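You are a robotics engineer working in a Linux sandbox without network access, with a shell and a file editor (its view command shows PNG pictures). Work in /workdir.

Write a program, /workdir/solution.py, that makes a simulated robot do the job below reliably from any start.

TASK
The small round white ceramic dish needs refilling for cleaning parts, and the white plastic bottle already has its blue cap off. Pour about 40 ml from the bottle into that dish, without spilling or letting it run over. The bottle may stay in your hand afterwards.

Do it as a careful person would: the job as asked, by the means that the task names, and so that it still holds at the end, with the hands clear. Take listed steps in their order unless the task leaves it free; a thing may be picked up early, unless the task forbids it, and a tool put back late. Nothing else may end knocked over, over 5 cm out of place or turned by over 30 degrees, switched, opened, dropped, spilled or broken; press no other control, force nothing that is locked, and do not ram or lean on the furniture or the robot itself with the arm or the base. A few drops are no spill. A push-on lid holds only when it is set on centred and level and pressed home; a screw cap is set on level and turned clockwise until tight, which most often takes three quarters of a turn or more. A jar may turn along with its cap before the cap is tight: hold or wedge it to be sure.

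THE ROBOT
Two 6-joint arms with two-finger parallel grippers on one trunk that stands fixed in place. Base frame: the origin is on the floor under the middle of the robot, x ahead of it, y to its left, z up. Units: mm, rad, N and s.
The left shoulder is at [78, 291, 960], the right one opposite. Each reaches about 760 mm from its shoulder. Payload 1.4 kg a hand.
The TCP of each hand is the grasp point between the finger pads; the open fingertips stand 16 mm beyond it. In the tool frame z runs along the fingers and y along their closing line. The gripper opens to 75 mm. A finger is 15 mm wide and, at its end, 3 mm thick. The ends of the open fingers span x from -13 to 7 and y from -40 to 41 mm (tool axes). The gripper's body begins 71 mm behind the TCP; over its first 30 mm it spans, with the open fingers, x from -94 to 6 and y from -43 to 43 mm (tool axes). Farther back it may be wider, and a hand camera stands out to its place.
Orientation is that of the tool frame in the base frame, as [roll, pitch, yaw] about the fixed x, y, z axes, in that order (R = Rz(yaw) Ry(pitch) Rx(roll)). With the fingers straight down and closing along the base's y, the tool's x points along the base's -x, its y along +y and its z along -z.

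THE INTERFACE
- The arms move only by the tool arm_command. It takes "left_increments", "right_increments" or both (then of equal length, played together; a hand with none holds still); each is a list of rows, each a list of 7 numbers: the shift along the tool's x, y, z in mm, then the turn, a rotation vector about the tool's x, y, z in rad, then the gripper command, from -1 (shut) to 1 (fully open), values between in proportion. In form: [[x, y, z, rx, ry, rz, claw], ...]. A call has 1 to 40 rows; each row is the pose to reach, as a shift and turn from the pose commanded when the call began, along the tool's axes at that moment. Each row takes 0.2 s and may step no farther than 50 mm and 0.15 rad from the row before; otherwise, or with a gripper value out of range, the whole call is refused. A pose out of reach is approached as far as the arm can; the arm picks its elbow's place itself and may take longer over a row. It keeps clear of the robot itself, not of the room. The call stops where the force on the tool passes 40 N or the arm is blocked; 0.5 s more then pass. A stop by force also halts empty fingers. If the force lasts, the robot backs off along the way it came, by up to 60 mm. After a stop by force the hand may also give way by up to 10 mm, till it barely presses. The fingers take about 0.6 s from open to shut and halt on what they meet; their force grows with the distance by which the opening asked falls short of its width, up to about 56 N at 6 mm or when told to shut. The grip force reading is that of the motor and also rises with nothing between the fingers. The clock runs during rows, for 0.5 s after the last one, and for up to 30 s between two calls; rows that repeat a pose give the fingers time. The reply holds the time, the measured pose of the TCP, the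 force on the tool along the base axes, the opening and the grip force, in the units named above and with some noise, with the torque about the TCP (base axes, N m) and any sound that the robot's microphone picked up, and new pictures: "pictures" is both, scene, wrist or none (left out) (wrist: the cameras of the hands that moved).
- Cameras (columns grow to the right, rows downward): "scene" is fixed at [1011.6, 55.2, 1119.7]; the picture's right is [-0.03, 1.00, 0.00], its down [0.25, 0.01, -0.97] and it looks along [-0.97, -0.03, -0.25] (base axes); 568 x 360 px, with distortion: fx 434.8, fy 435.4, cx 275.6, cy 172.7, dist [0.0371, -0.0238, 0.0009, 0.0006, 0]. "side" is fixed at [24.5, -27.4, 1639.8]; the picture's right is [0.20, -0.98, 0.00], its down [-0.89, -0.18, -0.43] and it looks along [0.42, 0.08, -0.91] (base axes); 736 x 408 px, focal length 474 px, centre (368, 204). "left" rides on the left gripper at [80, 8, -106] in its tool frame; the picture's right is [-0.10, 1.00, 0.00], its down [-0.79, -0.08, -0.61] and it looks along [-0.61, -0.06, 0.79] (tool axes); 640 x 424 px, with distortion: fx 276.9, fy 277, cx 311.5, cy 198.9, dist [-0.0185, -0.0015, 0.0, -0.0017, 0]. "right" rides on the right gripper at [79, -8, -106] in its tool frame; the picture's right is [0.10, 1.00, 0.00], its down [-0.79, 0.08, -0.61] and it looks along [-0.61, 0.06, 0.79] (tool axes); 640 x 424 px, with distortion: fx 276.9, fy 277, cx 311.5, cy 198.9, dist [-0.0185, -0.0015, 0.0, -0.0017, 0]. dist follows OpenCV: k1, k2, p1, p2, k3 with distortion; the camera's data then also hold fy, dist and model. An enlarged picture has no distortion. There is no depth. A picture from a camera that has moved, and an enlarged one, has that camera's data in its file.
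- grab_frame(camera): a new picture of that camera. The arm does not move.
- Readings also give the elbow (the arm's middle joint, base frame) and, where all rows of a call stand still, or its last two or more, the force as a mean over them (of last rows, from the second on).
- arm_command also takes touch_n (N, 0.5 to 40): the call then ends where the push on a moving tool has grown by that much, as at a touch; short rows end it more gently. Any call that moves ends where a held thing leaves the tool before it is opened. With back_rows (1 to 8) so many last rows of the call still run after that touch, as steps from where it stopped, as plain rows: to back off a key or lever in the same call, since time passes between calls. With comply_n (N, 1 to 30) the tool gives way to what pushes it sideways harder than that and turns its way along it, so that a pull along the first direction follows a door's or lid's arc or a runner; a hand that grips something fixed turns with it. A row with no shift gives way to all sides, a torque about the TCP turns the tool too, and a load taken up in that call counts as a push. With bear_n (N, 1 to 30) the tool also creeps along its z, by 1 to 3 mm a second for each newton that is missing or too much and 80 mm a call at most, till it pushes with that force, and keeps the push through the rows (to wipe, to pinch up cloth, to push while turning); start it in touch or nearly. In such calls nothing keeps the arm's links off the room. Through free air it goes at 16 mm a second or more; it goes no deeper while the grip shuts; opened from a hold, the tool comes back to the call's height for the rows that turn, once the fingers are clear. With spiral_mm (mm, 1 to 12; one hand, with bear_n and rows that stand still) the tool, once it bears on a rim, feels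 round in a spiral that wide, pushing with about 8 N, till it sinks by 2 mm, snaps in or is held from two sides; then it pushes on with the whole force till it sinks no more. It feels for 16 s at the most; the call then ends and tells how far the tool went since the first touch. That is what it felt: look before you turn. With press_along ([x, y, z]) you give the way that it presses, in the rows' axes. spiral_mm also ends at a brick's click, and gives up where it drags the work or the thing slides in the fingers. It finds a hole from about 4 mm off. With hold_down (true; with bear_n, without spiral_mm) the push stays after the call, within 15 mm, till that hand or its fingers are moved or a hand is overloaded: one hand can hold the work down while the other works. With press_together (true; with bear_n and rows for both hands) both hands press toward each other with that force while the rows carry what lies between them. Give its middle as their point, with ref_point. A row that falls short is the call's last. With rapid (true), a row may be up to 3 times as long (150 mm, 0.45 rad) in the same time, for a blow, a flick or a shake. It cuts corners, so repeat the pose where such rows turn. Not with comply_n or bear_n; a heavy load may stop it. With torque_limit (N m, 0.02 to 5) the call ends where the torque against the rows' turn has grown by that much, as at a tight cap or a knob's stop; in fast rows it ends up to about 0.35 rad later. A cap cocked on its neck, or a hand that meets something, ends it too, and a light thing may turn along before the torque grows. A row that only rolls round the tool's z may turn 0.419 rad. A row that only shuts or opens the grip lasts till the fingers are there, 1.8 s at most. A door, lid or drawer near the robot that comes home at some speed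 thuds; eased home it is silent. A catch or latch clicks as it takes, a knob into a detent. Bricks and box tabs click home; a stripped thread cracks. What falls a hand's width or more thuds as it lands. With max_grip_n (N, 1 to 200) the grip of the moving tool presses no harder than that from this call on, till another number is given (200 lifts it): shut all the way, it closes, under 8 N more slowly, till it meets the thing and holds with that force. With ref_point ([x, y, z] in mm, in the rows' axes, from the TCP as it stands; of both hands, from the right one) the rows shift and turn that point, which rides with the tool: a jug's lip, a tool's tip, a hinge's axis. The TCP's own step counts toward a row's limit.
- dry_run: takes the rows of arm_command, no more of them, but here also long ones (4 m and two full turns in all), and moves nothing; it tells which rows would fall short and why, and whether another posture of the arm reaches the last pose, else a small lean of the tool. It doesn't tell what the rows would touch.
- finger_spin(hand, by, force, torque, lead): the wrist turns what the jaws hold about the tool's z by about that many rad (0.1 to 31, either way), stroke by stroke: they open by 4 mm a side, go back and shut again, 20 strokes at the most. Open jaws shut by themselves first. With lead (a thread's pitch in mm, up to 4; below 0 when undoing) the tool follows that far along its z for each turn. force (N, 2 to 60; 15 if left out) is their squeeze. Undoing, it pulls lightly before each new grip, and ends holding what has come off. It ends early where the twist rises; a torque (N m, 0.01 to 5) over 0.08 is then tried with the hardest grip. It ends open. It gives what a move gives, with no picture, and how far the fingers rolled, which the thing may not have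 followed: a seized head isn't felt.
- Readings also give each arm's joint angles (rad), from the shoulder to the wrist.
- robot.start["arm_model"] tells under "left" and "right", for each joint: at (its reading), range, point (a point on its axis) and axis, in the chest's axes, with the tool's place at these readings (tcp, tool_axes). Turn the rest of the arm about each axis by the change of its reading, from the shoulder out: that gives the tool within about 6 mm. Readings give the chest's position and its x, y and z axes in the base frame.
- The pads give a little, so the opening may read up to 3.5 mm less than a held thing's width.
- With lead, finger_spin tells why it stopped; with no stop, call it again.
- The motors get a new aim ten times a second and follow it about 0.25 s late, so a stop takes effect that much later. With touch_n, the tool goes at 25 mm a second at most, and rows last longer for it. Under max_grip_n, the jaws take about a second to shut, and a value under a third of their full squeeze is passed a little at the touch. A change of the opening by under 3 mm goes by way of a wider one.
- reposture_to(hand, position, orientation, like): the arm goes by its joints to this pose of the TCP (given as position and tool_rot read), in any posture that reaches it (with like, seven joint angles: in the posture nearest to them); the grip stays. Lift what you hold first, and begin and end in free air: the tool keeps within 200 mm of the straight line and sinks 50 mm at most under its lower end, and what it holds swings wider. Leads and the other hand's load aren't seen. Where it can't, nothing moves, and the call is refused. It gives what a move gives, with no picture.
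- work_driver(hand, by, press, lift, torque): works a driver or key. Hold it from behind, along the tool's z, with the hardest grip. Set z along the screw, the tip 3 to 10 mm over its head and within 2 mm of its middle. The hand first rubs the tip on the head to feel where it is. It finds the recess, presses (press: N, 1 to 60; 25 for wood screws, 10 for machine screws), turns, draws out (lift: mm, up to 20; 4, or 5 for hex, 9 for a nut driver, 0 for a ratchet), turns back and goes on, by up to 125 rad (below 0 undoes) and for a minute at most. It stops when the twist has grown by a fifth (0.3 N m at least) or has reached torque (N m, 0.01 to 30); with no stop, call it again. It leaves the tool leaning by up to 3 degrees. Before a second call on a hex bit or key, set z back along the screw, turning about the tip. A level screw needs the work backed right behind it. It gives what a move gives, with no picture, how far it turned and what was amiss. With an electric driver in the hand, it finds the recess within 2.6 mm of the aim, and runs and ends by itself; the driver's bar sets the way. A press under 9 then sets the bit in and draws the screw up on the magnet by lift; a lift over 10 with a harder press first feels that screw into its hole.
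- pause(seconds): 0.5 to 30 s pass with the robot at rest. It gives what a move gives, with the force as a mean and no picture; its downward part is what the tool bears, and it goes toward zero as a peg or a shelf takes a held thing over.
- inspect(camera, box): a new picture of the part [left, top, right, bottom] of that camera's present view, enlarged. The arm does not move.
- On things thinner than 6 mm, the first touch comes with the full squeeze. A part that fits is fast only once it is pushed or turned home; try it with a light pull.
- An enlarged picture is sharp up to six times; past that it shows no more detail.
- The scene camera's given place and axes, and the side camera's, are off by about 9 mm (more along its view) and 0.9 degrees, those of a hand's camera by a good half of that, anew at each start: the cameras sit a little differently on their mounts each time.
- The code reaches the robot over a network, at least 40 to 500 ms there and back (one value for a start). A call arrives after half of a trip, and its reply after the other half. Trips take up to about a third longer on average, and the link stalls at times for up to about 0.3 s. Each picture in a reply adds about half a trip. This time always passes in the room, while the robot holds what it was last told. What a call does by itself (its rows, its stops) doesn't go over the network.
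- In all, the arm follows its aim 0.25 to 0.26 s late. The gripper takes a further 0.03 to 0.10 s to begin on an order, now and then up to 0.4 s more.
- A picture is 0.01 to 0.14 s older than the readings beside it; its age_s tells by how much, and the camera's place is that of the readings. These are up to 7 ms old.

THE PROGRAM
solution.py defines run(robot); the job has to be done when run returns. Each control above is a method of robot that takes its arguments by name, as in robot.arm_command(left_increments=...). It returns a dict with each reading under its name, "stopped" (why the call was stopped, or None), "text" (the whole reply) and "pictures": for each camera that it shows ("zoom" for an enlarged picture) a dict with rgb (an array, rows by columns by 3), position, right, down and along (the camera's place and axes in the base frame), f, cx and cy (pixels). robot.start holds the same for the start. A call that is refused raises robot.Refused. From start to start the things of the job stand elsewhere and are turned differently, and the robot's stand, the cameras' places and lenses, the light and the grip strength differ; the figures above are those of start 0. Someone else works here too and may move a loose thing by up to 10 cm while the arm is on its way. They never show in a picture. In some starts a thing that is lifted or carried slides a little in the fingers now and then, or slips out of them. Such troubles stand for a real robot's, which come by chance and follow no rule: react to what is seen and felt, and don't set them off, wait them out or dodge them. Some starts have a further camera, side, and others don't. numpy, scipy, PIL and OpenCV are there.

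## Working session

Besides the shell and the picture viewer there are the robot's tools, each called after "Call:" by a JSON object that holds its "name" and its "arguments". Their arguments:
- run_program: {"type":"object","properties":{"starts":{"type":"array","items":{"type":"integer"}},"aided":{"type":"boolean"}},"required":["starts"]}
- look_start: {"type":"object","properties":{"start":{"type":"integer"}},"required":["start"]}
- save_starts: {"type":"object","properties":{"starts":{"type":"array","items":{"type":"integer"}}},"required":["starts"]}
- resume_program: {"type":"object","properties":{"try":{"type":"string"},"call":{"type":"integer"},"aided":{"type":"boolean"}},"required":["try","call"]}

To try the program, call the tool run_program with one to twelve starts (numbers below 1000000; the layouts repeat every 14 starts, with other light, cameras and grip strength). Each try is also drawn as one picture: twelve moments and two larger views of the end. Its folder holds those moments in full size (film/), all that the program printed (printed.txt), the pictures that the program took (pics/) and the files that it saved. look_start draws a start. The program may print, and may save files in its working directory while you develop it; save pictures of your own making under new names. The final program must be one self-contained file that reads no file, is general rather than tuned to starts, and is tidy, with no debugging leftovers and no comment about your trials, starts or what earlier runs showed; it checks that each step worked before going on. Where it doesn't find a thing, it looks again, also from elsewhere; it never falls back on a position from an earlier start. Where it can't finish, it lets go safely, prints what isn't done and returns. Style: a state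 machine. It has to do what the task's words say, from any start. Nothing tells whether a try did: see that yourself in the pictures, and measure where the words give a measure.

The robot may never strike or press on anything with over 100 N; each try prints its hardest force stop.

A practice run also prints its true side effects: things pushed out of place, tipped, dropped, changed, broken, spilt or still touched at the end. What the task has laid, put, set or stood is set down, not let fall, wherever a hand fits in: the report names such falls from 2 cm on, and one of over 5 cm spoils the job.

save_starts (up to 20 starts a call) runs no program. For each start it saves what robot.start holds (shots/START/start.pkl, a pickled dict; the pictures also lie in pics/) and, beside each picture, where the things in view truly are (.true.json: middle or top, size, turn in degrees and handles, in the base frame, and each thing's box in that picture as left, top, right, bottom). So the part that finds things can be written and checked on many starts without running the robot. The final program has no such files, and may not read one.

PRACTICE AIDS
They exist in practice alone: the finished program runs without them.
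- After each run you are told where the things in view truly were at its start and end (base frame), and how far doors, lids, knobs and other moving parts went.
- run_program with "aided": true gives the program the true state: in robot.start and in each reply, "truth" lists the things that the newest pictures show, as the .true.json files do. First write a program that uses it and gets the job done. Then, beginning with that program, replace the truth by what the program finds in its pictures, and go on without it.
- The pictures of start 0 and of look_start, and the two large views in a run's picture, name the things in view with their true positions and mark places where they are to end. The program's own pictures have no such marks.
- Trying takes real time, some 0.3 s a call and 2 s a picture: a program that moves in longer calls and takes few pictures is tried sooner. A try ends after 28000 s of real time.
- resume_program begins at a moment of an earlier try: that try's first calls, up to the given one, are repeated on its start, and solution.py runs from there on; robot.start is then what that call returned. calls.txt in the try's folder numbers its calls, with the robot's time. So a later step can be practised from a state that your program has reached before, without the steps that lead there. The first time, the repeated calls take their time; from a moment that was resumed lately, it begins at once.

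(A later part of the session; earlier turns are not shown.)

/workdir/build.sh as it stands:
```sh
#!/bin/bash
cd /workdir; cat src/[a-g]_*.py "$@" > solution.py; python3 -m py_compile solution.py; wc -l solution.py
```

```bash
cd /workdir; cat src/d_camera.py src/e_arm.py src/f_plan.py
```

```text
# ---------------------------------------------------------------- cameras

Sighting = namedtuple("Sighting", "pose quality picture")


def stood_up(sighting):
    """The turn of the camera that makes a thing stand upright, and where its foot is then."""
    fix, eye = rotation_between(sighting.pose.axis, UP), sighting.picture.eye
    return fix, eye + fix @ (sighting.pose.foot - eye)


class Camera:
    """One of the robot's cameras, with what is known of the error in its given place."""

    def __init__(self, robot, name):
        self.robot, self.name = robot, name
        self.mount = np.zeros(3)
        self.unlevel()

    def unlevel(self):
        self.turned, self.shifted = np.eye(3), self.mount

    def level(self, sighting):
        """Corrects a resting camera so that a thing stands upright on the bench; gives its pose."""
        axes, (fix, foot) = sighting.picture.axes, stood_up(sighting)
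        self.turned = axes @ fix.T @ axes.T
        self.shifted = axes @ fix.T @ (self.mount @ axes + UP * (TABLE - foot[2]))
        return Pose(np.append(foot[:2], TABLE), UP)

    def calibrate(self, tool, opening):
        """Finds how a hand's camera sits on its mount, from where it sees the fingers."""
        view, fingers = self.view(), Fingers(tool.rotation, opening)
        guess = Pose(tool.position, tool.rotation[:, 2])
        pose, quality = fit(view, fingers, locate(view, fingers, guess, 11, .01, .13))
        if quality > .6:
            self.mount = self.mount + view.axes @ (tool.position - pose.foot)
            self.unlevel()

    def view(self):
        reply = self.robot.grab_frame(camera=self.name)
        return Picture(reply["pictures"][self.name], self.turned, self.shifted)

    def close_up(self, view, shape, pose):
        """An enlarged picture of a thing, unless it nearly fills the view."""
        pixels = view.project(shape.outline(pose, view.eye, 5)[0])
        low, high = pixels.min(0), pixels.max(0)
        extent = high - low + 28 / view.mm_per_pixel(shape.middle(pose))
        size = view.size * max((extent / view.size).max(), 1 / 6)
        if size[0] > .7 * view.size[0]:
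            return view
        corner = np.clip((low + high - size) / 2, 0, view.size - size)
        box = [int(edge) for edge in (*corner, *corner + size)]
        reply = self.robot.inspect(camera=self.name, box=box)
        return Picture(reply["pictures"]["zoom"], self.turned, self.shifted)

    def measure(self, shape, guess, reach, lean, view=None):
        """Looks for a thing within a reach (mm) and a lean (rad) of a guess. A wide search is
        refined in an enlarged picture, both at the distance found and at the one guessed."""
        view = view or self.view()
        if view.inside(view.project(shape.outline(guess, view.eye, 2)[0])).sum() < 30:
            return Sighting(guess, 0, view)
        distance = norm(shape.middle(guess) - view.eye)
        depth = .01 + .7 * reach / distance
        searches = [(guess, reach, lean, depth)]
        if reach > 10:
            rough = locate(view, shape, *searches[0])
            on_ray = view.eye + unit(shape.middle(rough) - view.eye) * distance
            searches = [(rough, 5, .06, .12), (shape.placed(on_ray, guess.axis), 9, lean, depth)]
            guess = rough
        picture = self.close_up(view, shape, guess)
        best = Sighting(*fit(picture, shape, guess), picture)
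        for terms in searches:
            other = Sighting(*fit(picture, shape, locate(picture, shape, *terms)), picture)
            if other.quality > best.quality + .03:
                best = other
        return best

    def sight(self, shape, guess, reaches, lean, sure, view=None):
        """Measures a thing within ever wider reaches, until enough of its outline matches."""
        view = view or self.view()
        for reach in reaches:
            sighting = self.measure(shape, guess, reach, lean, view)
            if sighting.quality > sure:
                return sighting
        raise Trouble(f"the {self.name} camera doesn't show the {shape.name} where it should be")


# ---------------------------------------------------------------- arms

# Spheres (x, y, z, radius) round the hand, in tool axes; a finger's y counts from its pad.
FINGER = np.array([(0, 0, 10, 7), (-12, 1, 0, 7), (-25, 4, -16, 9), (-2, 6, -20, 9),
                   (-42, 9, -35, 11), (-60, 14, -50, 11), (-8, 14, -50, 16), (-80, 23, -66, 11)])
PALM = np.array([(-70, 0, -90, 42), (-18, 0, -90, 42), (-44, 0, -140, 45), (40, 0, -125, 18),
                 (84, 0, -112, 26)])
LINK_RADIUS = 48
ELBOW = 2                                           # its place among the joints
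EYE = np.array([80, 0, -106])                       # the hand's camera, in tool axes
EYE_AXES = turn([0, 1, 0], -.657) @ turn(UP, np.pi / 2)
OPEN, SHUT = 1.0, -1.0
FULL_OPENING = 75
CLEAR_HEIGHT = TABLE + 150                          # of the TCP, over the standing bottle


class HeldBottle(Shape):
    """The bottle in a hand, without the edges that the hand hides."""

    def __init__(self, tool, pose):
        super().__init__(BOTTLE.name, BOTTLE.profile, BOTTLE.creases)
        finger = ((FINGER + FINGER[:, None]) / 2).reshape(-1, 4) + [0, BOTTLE.radius + 3, 0, 0]
        spheres = np.vstack([finger, finger * [1, -1, 1, 1], PALM])
        self.offsets = tool.position + spheres[:, :3] @ tool.rotation.T - self.middle(pose)
        self.radii = spheres[:, 3]

    def outline(self, pose, eye, step):
        points, tangents = super().outline(pose, eye, step)
        seen = in_sight(eye[None], points, Body(self.middle(pose) + self.offsets, self.radii))[0]
        return points[seen], tangents[seen]


class Arm:
    """An arm's kinematics, for many postures at once, and its moves."""

    def __init__(self, robot, name):
        self.robot, self.name, self.camera = robot, name, Camera(robot, name)
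        model = robot.start["arm_model"][name]
        chest, axes = np.array(robot.start["chest position"]), np.array(robot.start["chest axes"])
        self.used = [i for i, (low, high) in enumerate(model["range"]) if high > low]
        self.zero, self.limits = (np.array(model[key])[self.used] for key in ("at", "range"))
        self.pivots = np.array(model["point"])[self.used] @ axes + chest
        self.hinges = unit(np.array(model["axis"])[self.used] @ axes)
        rotation = Rotation.from_matrix((model["tool_axes"] @ axes).T).as_matrix()
        self.home = Tool(model["tcp"] @ axes + chest, rotation)
        self.claw = OPEN
        self.note(robot.start)
        self.aim = self.tool        # where the hand is taken to be at its present command
        self.misreading = np.zeros((2, 3))      # the shift and turn from its reading to the truth

    def forward(self, joints):
        """The tool poses, joint places and joint axes of postures (n, 6)."""
        rotation, shift = np.tile(np.eye(3), (len(joints), 1, 1)), np.zeros((len(joints), 3))
        places, axes = [], []
        for pivot, hinge, angle in zip(self.pivots, self.hinges, (joints - self.zero).T):
            places.append(rotation @ pivot + shift)
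            axes.append(rotation @ hinge)
            rotation = rotation @ turn(hinge, angle)
            shift = places[-1] - rotation @ pivot
        tool = Tool(rotation @ self.home.position + shift, rotation @ self.home.rotation)
        return tool, np.stack(places, 1), np.stack(axes, 1)

    def inverse(self, goal, joints, steps=25):
        """Postures near the given ones for tool poses, and their slack (rad) to the joint stops."""
        for _ in range(steps):
            tool, places, axes = self.forward(joints)
            error = np.hstack([(goal.position - tool.position) / 200,
                               rotation_vector(goal.rotation @ tool.rotation.swapaxes(1, 2))])
            jacobian = np.dstack([np.cross(axes, tool.position[:, None] - places) / 200, axes])
            normal = jacobian @ jacobian.swapaxes(1, 2) + np.eye(6) / 1000
            step = np.linalg.solve(normal, jacobian @ error[..., None])[..., 0]
            step /= np.maximum(1, np.abs(step).max(1, keepdims=True) / .4)
            joints = np.clip(joints + step, *self.limits.T)
        slack = np.minimum(joints - self.limits[:, 0], self.limits[:, 1] - joints).min(1)
        slack = np.minimum(slack, .43 * joints[:, ELBOW] ** 2 - .12)    # it is stretched out at 0
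        return joints, np.where(norm(error) < .01, slack, -1)

    def trace(self, path):
        """The postures (poses, n, 6) along n paths, and each path's least slack."""
        joints, postures, slacks = np.tile(self.zero, (len(path[0].position), 1)), [], []
        for goal in path:
            joints, slack = self.inverse(goal, joints, 12 if postures else 30)
            postures.append(joints)
            slacks.append(slack)
        return np.array(postures), np.min(slacks, 0)

    def body(self, joints, opening):
        """Spheres round the fingers, the hand and the links, for postures (..., 6)."""
        tool, places, _ = self.forward(joints.reshape(-1, 6))
        finger = FINGER + [0, opening / 2, 0, 0]
        hand = np.vstack([finger, finger * [1, -1, 1, 1], PALM])
        links = [places[:, i] + (places[:, i + 1] - places[:, i]) * share
                 for i, share in product((1, 2), (.25, .5, .75, 1))] + [places[:, 4]]
        centres = np.hstack([tool.position[:, None] + hand[:, :3] @ tool.rotation.swapaxes(1, 2),
                             np.stack(links, 1)])
        radii = np.append(hand[:, 3], [LINK_RADIUS] * len(links))
        return Body(centres.reshape(joints.shape[:-1] + (len(radii), 3)), radii)

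    def note(self, reply):
        """Takes the arm's readings from a reply."""
        rotation = Rotation.from_euler("xyz", reply[self.name + "_tool_rot"]).as_matrix()
        self.tool = Tool(np.array(reply[self.name + "_position"]), rotation)
        self.joints = np.array(reply[self.name + "_joint angles"])[self.used]
        self.opening = reply[self.name + "_opening"]

    def take_bearings(self):
        """Takes the hand to be where it reads, corrected by what a camera has seen."""
        shift, twist = self.misreading
        self.aim = Tool(self.tool.position + shift, turn(twist, 1) @ self.tool.rotation)

    def rows(self, poses):
        """Tool poses in the form that the arm's commands take."""
        back = self.aim.rotation.T
        rows = [np.hstack([back @ (position - self.aim.position), rotation_vector(back @ rotation),
                           self.claw]).tolist() for position, rotation in poses]
        return {self.name + "_increments": rows}

    def follow(self, path, speed=150, spin=.55, rest=1, **options):
        """Moves straight through tool poses, at most at a speed (mm/s) and a spin (rad/s)."""
        poses = [self.aim]
        for goal in path:
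            start = poses[-1]
            shift = goal.position - start.position
            twist = rotation_vector(goal.rotation @ start.rotation.T)
            count = int(np.ceil(max(norm(shift) / speed, norm(twist) / spin, .01) / .2))
            poses += [Tool(start.position + shift * share, turn(twist, share) @ start.rotation)
                      for share in np.arange(1, count + 1) / count]
        poses = poses[1:] + poses[-1:] * rest
        for part in (poses[i:i + 40] for i in range(0, len(poses), 40)):
            before = self.tool
            reply = self.robot.arm_command(**self.rows(part), **options)
            self.note(reply)
            if reply["stopped"] or any("out of reach" in key for key in reply):
                self.aim = Tool(self.aim.position + self.tool.position - before.position,
                                self.tool.rotation @ before.rotation.T @ self.aim.rotation)
                if reply["stopped"]:
                    raise Trouble(f"the {self.name} arm stopped: {reply['stopped']}")
                raise OutOfReach(f"the {self.name} arm fell short")
            self.aim = part[-1]

    def rehearse(self, path):
        """Checks, without moving, that the arm reaches these tool poses."""
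        if any("fall short" in key for key in self.robot.dry_run(**self.rows(path))):
            raise Trouble(f"the {self.name} arm would fall short")

    def reach(self, goal, speed=150, within=2.5):
        """Moves to a tool pose and makes up for what the soft joints leave undone.
        At full stretch it is enough to come near."""
        for _ in range(3):
            self.aim = self.tool
            with suppress(OutOfReach):
                self.follow([goal], speed)
            if not differ(self.tool, goal, within, .15):
                break
        if differ(self.tool, goal, 20, .15):
            raise Trouble(f"the {self.name} arm has not got to its goal")

    def swing(self, joints):
        """Goes to a posture with all joints turning evenly."""
        count = 2 + int(np.abs(joints - self.joints).max() / .08)
        tools = self.forward(np.linspace(self.joints, joints, count)[1:])[0]
        self.aim = self.tool
        self.follow([Tool(*pose) for pose in zip(*tools)], 220, .7)

    def go_home(self):
        """Draws the hand up, off anything between its fingers, and back as far as it gets."""
        position, rotation = self.aim = self.tool
        if position[2] < CLEAR_HEIGHT:
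            above = np.append((position - 30 * rotation[:, 2])[:2], CLEAR_HEIGHT + 15)
            with suppress(Trouble):
                self.follow([Tool(above, rotation)], 100)
        with suppress(Trouble):
            self.swing(self.zero)
        self.camera.unlevel()

    def grip(self, claw, **options):
        self.claw = claw
        self.follow([], rest=7, **options)


# ---------------------------------------------------------------- planning

GRIP_DEPTH = 2                  # of the TCP beyond the bottle's axis
GRIPS = [(30 * DEGREE, 68), (23 * DEGREE, 76)]      # the fingers' pitch, their height on the bottle
APPROACH = [(120, 90, .4), (70, 35, 0), (35, 15, 0), (0, 0, 0)]     # mm back, mm up, rad steeper
CARRY_LIFT = 30                 # extra height of the bottle until the camera has it over the dish
LIP_HEIGHT = 52                 # over the bench, while pouring
FINGER_GAP = 12                 # over the dish's rim
LIP_BACK = 3                    # short of the dish's middle, as the stream arcs forward
RESTING = 58 * DEGREE, CARRY_LIFT           # tilt and lift before and after each dose
NEARER = 65 * DEGREE, 14
READY = 72 * DEGREE, 5          # nothing runs out yet
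MAX_TILT = 94 * DEGREE
STAGES = [(0, CARRY_LIFT), (.5, CARRY_LIFT), RESTING, READY, (84 * DEGREE, 0), (MAX_TILT, 0)]

Grasp = namedtuple("Grasp", "azimuth pitch height")
Pour = namedtuple("Pour", "heading twist lift")     # of the mouth, of the fingers, of the lip
Option = namedtuple("Option", "score choice postures")
Plan = namedtuple("Plan", "score pourer watcher grasp hover hold pour lookout")


def approach(bottle, grasp):
    """Tool poses from hovering near the bottle to having it between the fingers."""
    frame = rotation_between(UP, bottle.axis) @ turn(UP, grasp.azimuth)
    return [Tool(bottle.foot + apply(frame, [GRIP_DEPTH - back, 0, grasp.height + up]),
                 frame @ pointing(0, grasp.pitch + steeper)) for back, up, steeper in APPROACH]


def hold_of(tool, bottle):
    """The tool's pose in the frame of the bottle that it holds."""
    ahead = unit(np.cross(tool.rotation[:, 1], bottle.axis))
    back = np.array([ahead, np.cross(bottle.axis, ahead), bottle.axis])
    return Tool(back @ (tool.position - bottle.foot), back @ tool.rotation)


def held_bottle(tool, hold):
    """The pose of the bottle in a hand."""
    frame = tool.rotation @ hold.rotation.T
    return Pose(tool.position - frame @ hold.position, frame[:, 2])


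def misreading(tool, hold, seen):
    """The shift and turn from a hand's reading to where it is, given a sighting of its bottle."""
    read = held_bottle(tool, hold)
    fix = rotation_between(read.axis, seen.axis)
    return seen.foot + fix @ (tool.position - read.foot) - tool.position, rotation_vector(fix)


def pouring(dish, pour, hold, tilt, lift):
    """The tool pose for a tilt of the bottle: it comes in over the dish and sinks as it tips."""
    facing = turn(UP, pour.heading)
    tipped = facing @ turn([0, 1, 0], tilt)
    tail = BOTTLE.height * np.cos(tilt) + (BOTTLE.radius - MOUTH_RADIUS) * np.sin(tilt)
    height = np.maximum(LIP_HEIGHT + pour.lift, tail + CLUTTER + 6) + lift
    lip = dish.foot - facing @ [LIP_BACK + 60 * max(0, 1.1 - tilt), 0, 0] + height[..., None] * UP
    foot = lip - tipped @ [MOUTH_RADIUS, 0, BOTTLE.height]
    frame = tipped @ turn(UP, pour.twist)
    return Tool(foot + frame @ hold.position, frame @ hold.rotation)


def room(body, *things):
    """The least gap (mm) from a body to the bench, the chest and upright (shape, pose) things."""
    gaps = np.minimum(body.centres[..., 2] - TABLE - CLUTTER,
                      norm((body.centres[..., ::2] - SLAB).clip(0)))
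    for shape, pose in things:
        beside = norm((body.centres - pose.foot)[..., :2]) - shape.radius
        above = body.centres[..., 2] - pose.foot[2] - shape.height
        gaps = np.minimum(gaps, np.hypot(beside.clip(0), above.clip(0)))
    return (gaps - body.radii).min(-1)


def gap_between(bodies, obstacle):
    """The least gap (mm) from each of many bodies to all postures of another body."""
    centres = obstacle.centres.reshape(-1, len(obstacle.radii), 3)
    gaps = [(cdist(centres[:, i], bodies.centres.reshape(-1, 3)).min(0) - radius)
            for i, radius in enumerate(obstacle.radii)]
    return (np.min(gaps, 0).reshape(bodies.centres.shape[:-1]) - bodies.radii).min(-1)


def lack(value, enough):
    """A cost that is 0 where a value is enough, 1 where it is zero, and steep below that."""
    return np.clip(1 - value / enough, 0, None) ** 2


def ranked(score, slack, count):
    """The indices of the best scores among the postures that keep off the joint stops."""
    return [i for i in np.argsort(-score) if slack[i] > .04][:count]


def grasp_options(arm, bottle, dish, pitch, height):
    """The arm's best way to take the bottle with a grip, with reach to spare, if it has one."""
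    aside = np.arange(-80, 81, 10) * DEGREE
    azimuths = bearing(bottle.foot - arm.pivots[0]) + aside
    postures, slack = arm.trace(approach(bottle, Grasp(azimuths, pitch, height)))
    way_in = arm.body(np.linspace(arm.joints, postures[0], 6), FULL_OPENING)
    score = -(2 * lack(slack, .4) + 6 * lack(postures[-1, :, ELBOW], 1.4) + .2 * aside ** 2
              + lack(room(arm.body(postures, FULL_OPENING), (DISH, dish)).min(0), 20)
              + 2 * lack(room(way_in, (BOTTLE, bottle)).min(0), 30))
    return [Option(score[i], Grasp(azimuths[i], pitch, height), postures[:, i])
            for i in ranked(score, slack, 1)]


def pour_options(arm, dish, hold):
    """The arm's best ways to pour. The lip is lifted where a finger would come near the dish."""
    aside, twists = grid(np.arange(-135, 136, 15) * DEGREE, np.arange(-60, 61, 10) * DEGREE)
    headings = bearing(dish.foot - arm.pivots[0]) + aside
    postures, slack = arm.trace([pouring(dish, Pour(headings, twists, 0), hold, *stage)
                                 for stage in STAGES])
    gaps = room(arm.body(postures[-2:], 2 * BOTTLE.radius), (DISH, dish)).min(0)
    lifts = np.clip(FINGER_GAP - gaps, 0, None)
    score = -(2 * lack(slack, .4) + (lifts / 15) ** 2)
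    return [Option(score[i], Pour(headings[i], twists[i], lifts[i]), postures[:, i])
            for i in ranked(score, slack, 16)]


def spine(bottle):
    """Points along the bottle's axis."""
    return bottle.foot + np.outer(np.linspace(0, BOTTLE.height, 7), bottle.axis)


class Lookouts:
    """Postures from which an arm's camera looks into the dish, clear of what stands about."""

    def __init__(self, arm, other, dish, bottle):
        """Draws hand poses that see the dish at a slant, and keeps the best within reach."""
        self.other, self.dish = other, dish
        azimuth, pitch, roll, column, distance = np.random.default_rng(0).uniform(
            [-1.3, .4, -2, -.7, 260], [1.3, 1.9, 2, .7, 440], (12000, 5)).T
        rotation = pointing(bearing(dish.foot - arm.pivots[0]) + azimuth, pitch) @ turn(UP, roll)
        in_picture = np.column_stack(np.broadcast_arrays(column, -.33, 1))
        sight = apply(rotation @ EYE_AXES, unit(in_picture))
        eyes = dish.foot + UP * 35 - sight * distance[:, None]
        slant = np.arcsin(-sight[:, 2]) - 37 * DEGREE
        keep = np.abs(slant) < 12 * DEGREE
        rotation, eyes, distance, slant = rotation[keep], eyes[keep], distance[keep], slant[keep]
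        (joints,), slack = arm.trace([Tool(eyes - rotation @ EYE, rotation)])
        way = arm.body(np.linspace(arm.joints, joints, 6)[1:], 0)
        self.rim = dish.foot + turn(UP, np.arange(10) * np.pi / 5) @ [DISH.radius, 0, DISH.height]
        score = -(2 * lack(slack, .3) + 2 * lack(room(way, (BOTTLE, bottle)).min(0) - 30, 40)
                  + 3 * lack(gap_between(way, other.body(other.joints, FULL_OPENING)).min(0), 40)
                  + 3 * (1 - in_sight(eyes, self.rim, Body(spine(bottle), 30)).mean(1))
                  + (distance - 260) / 600 + 4 * slant ** 2)
        best = ranked(score, slack, 600)
        self.joints, self.eyes, self.score = joints[best], eyes[best], score[best]
        self.axes, self.body = rotation[best] @ EYE_AXES, arm.body(joints[best], 0)

    def gaps(self, postures):
        """The least gap (mm) from each lookout to the other arm in these postures."""
        return gap_between(self.body, self.other.body(postures, FULL_OPENING))

    def hidden(self, marks, posture):
        """The share of the marks that lies near the picture's edge or behind either hand."""
        x, y, z = np.moveaxis((marks - self.eyes[:, None]) @ self.axes, 2, 0)
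        framed = (np.abs(x) < .95 * z) & (y > -.58 * z) & (y < np.abs(x) - .25 * z)
        seen = in_sight(self.eyes, marks, self.other.body(posture, 2 * BOTTLE.radius))
        return 1 - (framed & seen).mean(1)

    def best(self, pour, hold, gaps):
        """The best one for a pour: clear of the other arm, with a free view from the side."""
        around = np.arccos(np.cos(bearing(self.eyes - self.dish.foot) - pour.choice.heading))
        score = self.score - (3 * lack(np.minimum(gaps, self.gaps(pour.postures)), 60)
                              + (around - 85 * DEGREE) ** 2)
        for stage in (RESTING, READY):
            bottle = held_bottle(pouring(self.dish, pour.choice, hold, *stage), hold)
            posture = pour.postures[STAGES.index(stage)]
            score -= 2 * self.hidden(spine(bottle), posture) + 1.5 * self.hidden(self.rim, posture)
        return Option(score.max(), self.joints[score.argmax()], None)


def plans(pourer, watcher, bottle, dish, hold):
    """Ways to do the job with the arms in these parts; with a hold, the bottle is in the hand."""
    lookouts = Lookouts(watcher, pourer, dish, held_bottle(pourer.tool, hold) if hold else bottle)
    grasps = [Option(0, None, pourer.joints[None])] if hold else [
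        option for grip in GRIPS for option in grasp_options(pourer, bottle, dish, *grip)]
    for grasp in grasps if len(lookouts.joints) else []:
        gaps = lookouts.gaps(np.vstack([np.linspace(pourer.joints, grasp.postures[0], 4),
                                        grasp.postures]))
        held = hold or hold_of(approach(bottle, grasp.choice)[-1], bottle)
        for pour in pour_options(pourer, dish, held):
            watch = lookouts.best(pour, held, gaps)
            yield Plan(grasp.score + pour.score + watch.score, pourer, watcher,
                       grasp.choice, grasp.postures[0], held, pour.choice, watch.choice)
```

```bash
cd /workdir; cat src/g_job.py; cat dev/log.py
```

```text
# ---------------------------------------------------------------- the job

TARGET, TOLERANCE = 40, 3       # ml
FIRST_DOSE, TOP_UP = 25, 15     # ml at most, with the level gauged after each
FLOW_TILT = 83.5 * DEGREE       # a stream begins to run over the lip
ML_PER_RAD = 4.9 / DEGREE       # run out as the bottle tips beyond that
DOSE_ROWS = 5                   # for which a dose's tilt is held
GRIP_FORCE = 30                 # N
HIGHEST_GRIP = 84               # the bottle's shoulder begins above
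SURE = .66                      # share of a free outline that has to match
SURE_OF_RIM = .6                # the same for the dish, whose rim may fade into glare
SURE_IN_PART = .42              # the same where fingers may be in front of it
MAX_TROUBLES = 10               # then the job is given up; a few more may come in letting go


class Job:
    """The state machine: each state does a step, checks it and returns the next state."""

    def __init__(self, robot):
        self.robot = robot
        self.arms = [Arm(robot, "left"), Arm(robot, "right")]
        self.fixed = [Camera(robot, name) for name in ("scene", "side")
                      if name in robot.start["pictures"]]
        self.bottle = self.dish = self.plan = None
        self.hold = None            # how the bottle sits in the hand, while it does
        self.azimuth = 0            # from which it was taken
        self.replans = 0            # how often a new plan may yet be made with it in the hand
        self.lift = CARRY_LIFT
        self.dose_tilt = None       # of the last dose under the present plan
        self.poured, self.gauged = 0, False
        self.failed = []            # for each trouble, the plan that may be to blame
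        self.ending = False

    def run(self):
        state = self.prepare
        while state and len(self.failed) < MAX_TROUBLES + 4:
            try:
                state = state()
            except (Trouble, self.robot.Refused) as trouble:
                print(f"Trouble in step {state.__name__}: {trouble}.")
                self.failed.append(None if self.hold and not self.gripped() else self.plan)
                self.ending |= len(self.failed) >= MAX_TROUBLES
                state = self.recover
        self.report()

    # ------------------------------------------------------------ states

    def prepare(self):
        """Checks the hands' cameras against their own fingers."""
        for arm in self.arms:
            arm.camera.calibrate(arm.tool, arm.opening)
        return self.look

    def look(self):
        """Finds the dish, and the bottle unless it is in the hand."""
        self.dish = self.find(DISH)
        if not self.hold:
            self.bottle = self.find(BOTTLE)
        return self.choose

    def choose(self):
        """Takes the best plan, less gladly one like those that have led to trouble."""
        options = [plan for pourer, watcher in (self.arms, self.arms[::-1])
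                   if not self.hold or pourer is self.plan.pourer
                   for plan in plans(pourer, watcher, self.bottle, self.dish, self.hold)]
        if not options:
            raise Trouble("there is no way to reach the bottle and the dish")
        self.plan = max(options, key=lambda plan: plan.score - sum(
            .15 + .25 * (abs(old.pour.heading - plan.pour.heading) < .1)
            for old in self.failed if old and old.pourer is plan.pourer))
        return self.watch

    def watch(self):
        """Brings the free hand's camera to where it looks into the dish."""
        arm = self.plan.watcher
        arm.camera.unlevel()
        arm.claw = SHUT
        arm.swing(self.plan.lookout)
        self.dish = arm.camera.level(arm.camera.sight(DISH, self.dish, (45, 70), .1, SURE_OF_RIM))
        return self.carry if self.hold else self.reach

    def reach(self):
        """Nears the bottle in steps, with a new look before each."""
        arm = self.plan.pourer
        arm.claw = OPEN
        arm.swing(self.plan.hover)
        for step, terms in enumerate([((55, 70), .1, SURE), ((20, 30), .05, SURE_IN_PART),
                                      ((10, 20), .03, SURE_IN_PART)], 1):
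            self.bottle = arm.camera.sight(BOTTLE, self.bottle, *terms).pose
            arm.reach(approach(self.bottle, self.plan.grasp)[step], 80)
        return self.grasp

    def grasp(self):
        """Shuts the fingers once the bottle is seen between them, and lifts it."""
        arm = self.plan.pourer
        for slack in (5, 7, 10):
            self.bottle = arm.camera.sight(BOTTLE, self.bottle, (10, 20), .03, SURE_IN_PART).pose
            hold = hold_of(arm.tool, self.bottle)
            if not differ(hold, self.plan.hold, slack, .2):
                break
            arm.reach(approach(self.bottle, self.plan.grasp)[-1], 80)
        else:
            raise Trouble("the bottle is not between the fingers")
        arm.grip(SHUT, max_grip_n=GRIP_FORCE)
        if not self.gripped():
            raise Trouble("the fingers have not closed on the bottle")
        self.hold, self.azimuth, self.replans = hold, self.plan.grasp.azimuth, 2
        arm.reach(Tool(arm.tool.position + UP * 50, arm.tool.rotation), 70, 8)
        self.check_hold()
        return self.carry

    def carry(self):
        """Takes the upright bottle to the dish's side and begins to tilt it."""
        arm = self.plan.pourer
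        self.check_dish()
        self.lift, self.dose_tilt = CARRY_LIFT, None
        too_high = self.bottle.foot[2] - TABLE      # the error in the hand's reading of heights
        arm.misreading = np.array([-too_high * UP, np.zeros(3)])
        arm.reach(self.pose_at(0, CARRY_LIFT + too_high), 120, 8)
        arm.take_bearings()
        self.check_dish()
        self.tip(*RESTING)
        arm.take_bearings()
        return self.align

    def align(self):
        """Tilts the bottle over the dish and finds, from several sightings, where it truly is."""
        arm, camera, sightings = self.plan.pourer, self.plan.watcher.camera, []
        for stage in (RESTING, NEARER, READY):
            self.tip(*stage)
            self.check_hold()
            arm.take_bearings()
            view, expected = camera.view(), held_bottle(arm.aim, self.hold)
            self.check_dish(view)
            seen = camera.sight(HeldBottle(arm.aim, expected), expected,
                                (10, 30) if sightings else (30, 60), .08, SURE, view).pose
            sightings.append((arm.tool, seen))
            errors = [misreading(tool, self.hold, pose) for tool, pose in sightings]
            arm.misreading = np.median(errors, 0)
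            arm.take_bearings()
        if self.poured:
            self.tip(*RESTING)
            return self.gauge
        return self.pour

    def pour(self):
        """Tips the bottle so far that a dose runs out, and back in the same move while the
        stream is still whole, as a trickle scatters its drops."""
        arm = self.plan.pourer
        wanted = min(TARGET, self.poured + TOP_UP) if self.poured else FIRST_DOSE
        tilt = FLOW_TILT + wanted / ML_PER_RAD
        if self.dose_tilt:
            tilt = self.dose_tilt + (wanted - self.poured) / ML_PER_RAD
        if tilt > MAX_TILT + 2 * DEGREE:
            return self.finish
        if self.poured:
            self.tip(*READY)
            self.check_hold()
            self.check_dish()
            arm.take_bearings()
        arm.rehearse([self.pose_at(tilt, 0), self.pose_at(MAX_TILT, 0)])
        self.poured, self.gauged, self.dose_tilt = wanted, False, tilt
        there = self.arc((self.tilt(), self.lift), (tilt, 0), .028)
        self.lift = CARRY_LIFT
        arm.follow(there + there[-1:] * DOSE_ROWS + self.arc((tilt, 0), RESTING), 120, .4)
        return self.gauge

    def gauge(self):
        """Reads the level once it has settled. If none shows, the tilt has to tell the amount."""
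        for _ in range(3):
            self.robot.pause(seconds=3)
            sighting = self.check_dish()
            volume = volume_in(sighting.picture, sighting.pose)
            if volume is not None:
                self.poured, self.gauged = volume, True
                break
        return self.finish if self.poured > TARGET - TOLERANCE else self.pour

    def finish(self):
        """Holds the bottle upright beside the dish, or puts it back if too little came out."""
        self.ending = True
        self.tip_upright()
        if not self.gripped():
            raise Trouble("the bottle has slipped")
        return None if self.poured > TARGET - TOLERANCE else self.set_down

    def recover(self):
        """Gets the bottle upright, and keeps it in the hand for a new plan if it sits well."""
        if self.hold and self.tilt() > NEARER[0]:
            self.tip(*RESTING, rest=15)
        if self.hold and self.tilt() > .4:
            self.tip_upright()
        if self.hold and not self.gripped():
            self.hold = self.caught()
        if not self.hold:
            return self.withdraw
        self.replans -= 1
        if self.ending or self.replans < 0 or self.held_too_high():
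            return self.set_down
        return self.look

    def set_down(self):
        """Stands the bottle where it came from, or beside that if the dish is near there now."""
        arm = self.plan.pourer
        away = (self.bottle.foot - self.dish.foot) * [1, 1, 0]
        foot = self.bottle.foot + unit(away) * max(0, 90 - norm(away))
        frame = rotation_between(UP, self.bottle.axis) @ turn(UP, self.azimuth)
        standing = Tool(foot + frame @ self.hold.position, frame @ self.hold.rotation)
        over_it = norm((standing.position - arm.tool.position)[:2]) < 20
        for height in (10,) if over_it else (50, 10):
            arm.reach(Tool(standing.position + UP * height, standing.rotation), 100)
        self.hold = None
        arm.follow([Tool(standing.position - UP * 3, standing.rotation)], 20, rest=3)
        return self.withdraw

    def withdraw(self):
        """Lets go and takes both arms back the way they came."""
        self.hold = None
        if self.plan:
            self.plan.pourer.grip(OPEN)
            self.plan.pourer.go_home()
            self.plan.watcher.go_home()
        return None if self.ending else self.look

    # ------------------------------------------------------------ their steps

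    def find(self, shape):
        """Where a thing stands, from the first camera that shows it."""
        for camera in self.viewpoints():
            view = camera.view()
            for guess in search(view, shape):
                sighting = camera.measure(shape, guess, 12, .08, view)
                foot = sighting.pose.foot if camera in self.fixed else stood_up(sighting)[1]
                if sighting.quality > SURE and abs(foot[2] - TABLE) < 35:
                    return Pose(np.append(foot[:2], TABLE), UP)
        raise Trouble(f"the {shape.name} is not to be seen")

    def viewpoints(self):
        """The cameras as they are, then the empty hands' from several places over the bench."""
        if self.hold:
            yield self.plan.watcher.camera
        yield from self.fixed
        for inward, arm in product((.55, 0), [] if self.hold else self.arms):
            azimuth = -inward * np.sign(arm.pivots[0, 1])
            place = np.append(arm.pivots[0, :2], TABLE) + turn(UP, azimuth) @ [300, 0, 280]
            joints, _ = arm.trace([Tool(place[None], pointing([azimuth], 70 * DEGREE))])
            arm.claw = OPEN
            arm.swing(joints[0, 0])
            yield arm.camera
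            yield from self.fixed

    def gripped(self):
        return abs(self.plan.pourer.opening - 2 * BOTTLE.radius) < 6

    def held_too_high(self):
        return self.hold.position[2] > HIGHEST_GRIP

    def check_dish(self, view=None):
        """Measures where the dish stands, as it may have been moved."""
        sighting = self.plan.watcher.camera.sight(DISH, self.dish, (4, 20), .01, SURE_OF_RIM, view)
        self.dish = Pose(sighting.pose.foot, UP)
        return sighting

    def check_hold(self):
        """Measures how the bottle sits in the fingers, as it may have slid."""
        arm = self.plan.pourer
        if not self.gripped():
            raise Trouble("the bottle has slipped")
        with suppress(Trouble):
            expected = held_bottle(arm.tool, self.hold)
            seen = arm.camera.sight(BOTTLE, expected, (10, 22), .12, SURE_IN_PART).pose
            hold = hold_of(arm.tool, seen)
            if differ(hold, self.hold, 1.5, DEGREE):
                self.hold = hold
        if self.held_too_high() or differ(self.hold, self.plan.hold, 14, 12 * DEGREE):
            raise Trouble("the bottle has slid in the fingers")

    def caught(self):
        """The hold on a slipped bottle, if it hangs above the bench by its shoulder or neck."""
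        arm = self.plan.pourer
        expected = held_bottle(arm.tool, self.hold._replace(position=UP * NECK_HEIGHT))
        seen, quality, _ = arm.camera.measure(BOTTLE, expected, 22, .12)
        aloft = quality > SURE_IN_PART and seen.foot[2] > self.bottle.foot[2] + 10
        return hold_of(arm.tool, seen) if aloft and arm.opening > 1.5 * MOUTH_RADIUS else None

    def tilt(self):
        return tilt_of(held_bottle(self.plan.pourer.aim, self.hold))

    def pose_at(self, tilt, lift):
        return pouring(self.dish, self.plan.pour, self.hold, tilt, lift)

    def arc(self, start, end, step=.06):
        """Tool poses, a step (rad) apart, from one tilt and lift to another. Any lifting comes
        first, as the hand sags when it turns back."""
        tilts, lifts = zip(start, end)
        shares = np.linspace(0, 1, 2 + int(np.ptp(tilts) / step))[1:]
        return list(map(self.pose_at, np.interp(shares, [0, 1], tilts),
                        np.interp(shares, [0, .1 if lifts[1] > lifts[0] else 1], lifts)))

    def tip(self, tilt, lift, rest=1):
        path = self.arc((self.tilt(), self.lift), (tilt, lift))
        self.lift = lift
        self.plan.pourer.follow(path, 120, .4, rest)

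    def tip_upright(self):
        """Turns the bottle upright beside the dish, as far as the arm reaches."""
        with suppress(OutOfReach):
            self.tip(0, CARRY_LIFT)

    def report(self):
        if self.poured <= TARGET - TOLERANCE:
            print(f"Not done: about {self.poured:.0f} of {TARGET} ml are poured into the dish.")
        elif self.gauged:
            print(f"Done: the dish holds about {self.poured:.0f} ml.")
        else:
            print(f"Poured about {TARGET} ml by the bottle's tilt; the level could not be checked.")


def run(robot):
    Job(robot).run()


# ======== DEV ========
import time,json,pickle,builtins
LOG=open('log.txt','w')
def print(*a,show=None):
    builtins.print(*a,file=LOG,flush=True)
    if show or (show is None and not str(a[0]).startswith(('[','==','   h'))): builtins.print(*a)
np.set_printoptions(suppress=True,precision=1,linewidth=220)
class Spy:
    def __init__(s,robot): s.r=robot; s.start=robot.start; s.truth={}; s.n=0; s.time=0; s.eat(robot.start)
    def eat(s,r):
        for t in r.get('truth') or []: s.truth[t['name']]=t
        s.time=r.get('time',s.time); s.last=r
    def __getattr__(s,k):
        if k=='Refused': return s.r.Refused
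        def call(**kw):
            r=getattr(s.r,k)(**kw); s.n+=1; s.eat(r)
            for key in r:
                if 'out of reach' in key or 'fall short' in key: print('   SHORT',key,r[key],r.get('left_joint angles'),r.get('right_joint angles'))
            return r
        return call
def tr(name):
    t=SPY.truth.get(name)
    return '' if not t else f"{[int(v) for v in t['centre']]} {t.get('tilt')}"
def overlay(pic,shape,pose,name):
    im=pic.rgb.astype(np.uint8)[...,::-1].copy()
    for u in pic.project(shape.outline(pose,pic.eye,3)[0]): cv2.circle(im,tuple(int(x) for x in np.round(u*16)),16,(0,0,255),-1,cv2.LINE_AA,4)
    cv2.imwrite(name,im)
_fit=fit
def fit(pic,shape,pose):
    fit.pic=pic; return _fit(pic,shape,pose)
_measure=Camera.measure
def measure(s,shape,guess,*a,**k):
    t=time.process_time(); fit.pic=None
    res=_measure(s,shape,guess,*a,**k); pose,q,_=res
    print(f'[{SPY.n} {SPY.time:.0f}s] {s.name} {shape.name} q={q:.2f} mid',shape.middle(pose),'d',shape.middle(pose)-shape.middle(guess),'tilt %.1f dax %.1f'%(tilt_of(pose)/DEGREE,np.arccos(min(1,pose.axis@guess.axis))/DEGREE),'|',tr({'dish':'cleaning dish','bottle':'alcohol bottle'}[shape.name]))
    if fit.pic is not None: overlay(fit.pic,shape,pose,f'o{SPY.n:03d}.jpg')
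    return res
Camera.measure=measure
def logged(name):
    f=getattr(Job,name)
    def g(s,*a,**k):
        print(f'== {name} [{SPY.n} {SPY.time:.0f}s]'); r=f(s,*a,**k)
        if name=='choose':
            p=s.plan; print('[ plan',p.pourer.name,'%.2f'%p.score,'grasp',p.grasp and np.degrees(p.grasp[:2]),'pour',np.degrees(p.pour[:2]),round(p.pour.lift,1),p.lookout)
        if name=='gauge': print('[  GAUGE %.1f ml'%s.poured,[0,s.gauged],'at %.1f'%((s.dose_tilt or 0)/DEGREE))
        if name=='check_hold': print('   hold',s.hold.position,np.degrees(rotation_vector(s.hold.rotation@pointing(0,0).T)),s.plan.pourer.opening)
        return r
    g.__name__=name; setattr(Job,name,g)
_cal=Camera.calibrate
def cal(s,*a):
    _cal(s,*a); print('[ mount',s.name,s.mount)
Camera.calibrate=cal
for n in ['look','choose','watch','reach','grasp','check_hold','carry','align','pour','gauge','finish','recover','set_down','withdraw']:
    if hasattr(Job,n): logged(n)
def run(robot):
    global SPY
    SPY=Spy(robot); job=Job(SPY); job.run()
    if 'after' in globals(): after(job)
```

```bash
cd /workdir; cp -r src src_v4; sed -i 's/^FIRST_DOSE, TOP_UP = 25, 15 /FIRST_DOSE, TOP_UP = 25, 20 /; s/^FLOW_TILT = 83.5 \* DEGREE       #/FLOW_TILT = 84 * DEGREE         #/' src/g_job.py; sed -n 1,14p src/g_job.py; ./build.sh; awk 'length>100' solution.py; grep -n "open(\|imwrite\|truth\|pickle\|DEV" solution.py; python3 -m pyflakes solution.py 2>&1 | head; cp solution.py final_c.py; cat dev/levels.py
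```

```text
# ---------------------------------------------------------------- the job

TARGET, TOLERANCE = 40, 3       # ml
FIRST_DOSE, TOP_UP = 25, 20     # ml at most, with the level gauged after each
FLOW_TILT = 84 * DEGREE         # a stream begins to run over the lip
ML_PER_RAD = 4.9 / DEGREE       # run out as the bottle tips beyond that
DOSE_ROWS = 5                   # for which a dose's tilt is held
GRIP_FORCE = 30                 # N
HIGHEST_GRIP = 84               # the bottle's shoulder begins above
SURE = .66                      # share of a free outline that has to match
SURE_OF_RIM = .6                # the same for the dish, whose rim may fade into glare
SURE_IN_PART = .42              # the same where fingers may be in front of it
MAX_TROUBLES = 10               # then the job is given up; a few more may come in letting go

1126 solution.py
491:        self.misreading = np.zeros((2, 3))      # the shift and turn from its reading to the truth
python3.13: No module named pyflakes
import glob,sys
sys.path.insert(0,'/workdir')
from mont import mont
D=[d for r in sys.argv[1:] for d in sorted(glob.glob(f'/workdir/runs/{r}_start*'))]
mont([sorted(glob.glob(d+'/pics/*_zoom.png'))[-1] for d in D],'/tmp/levels.png',4,400)
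```

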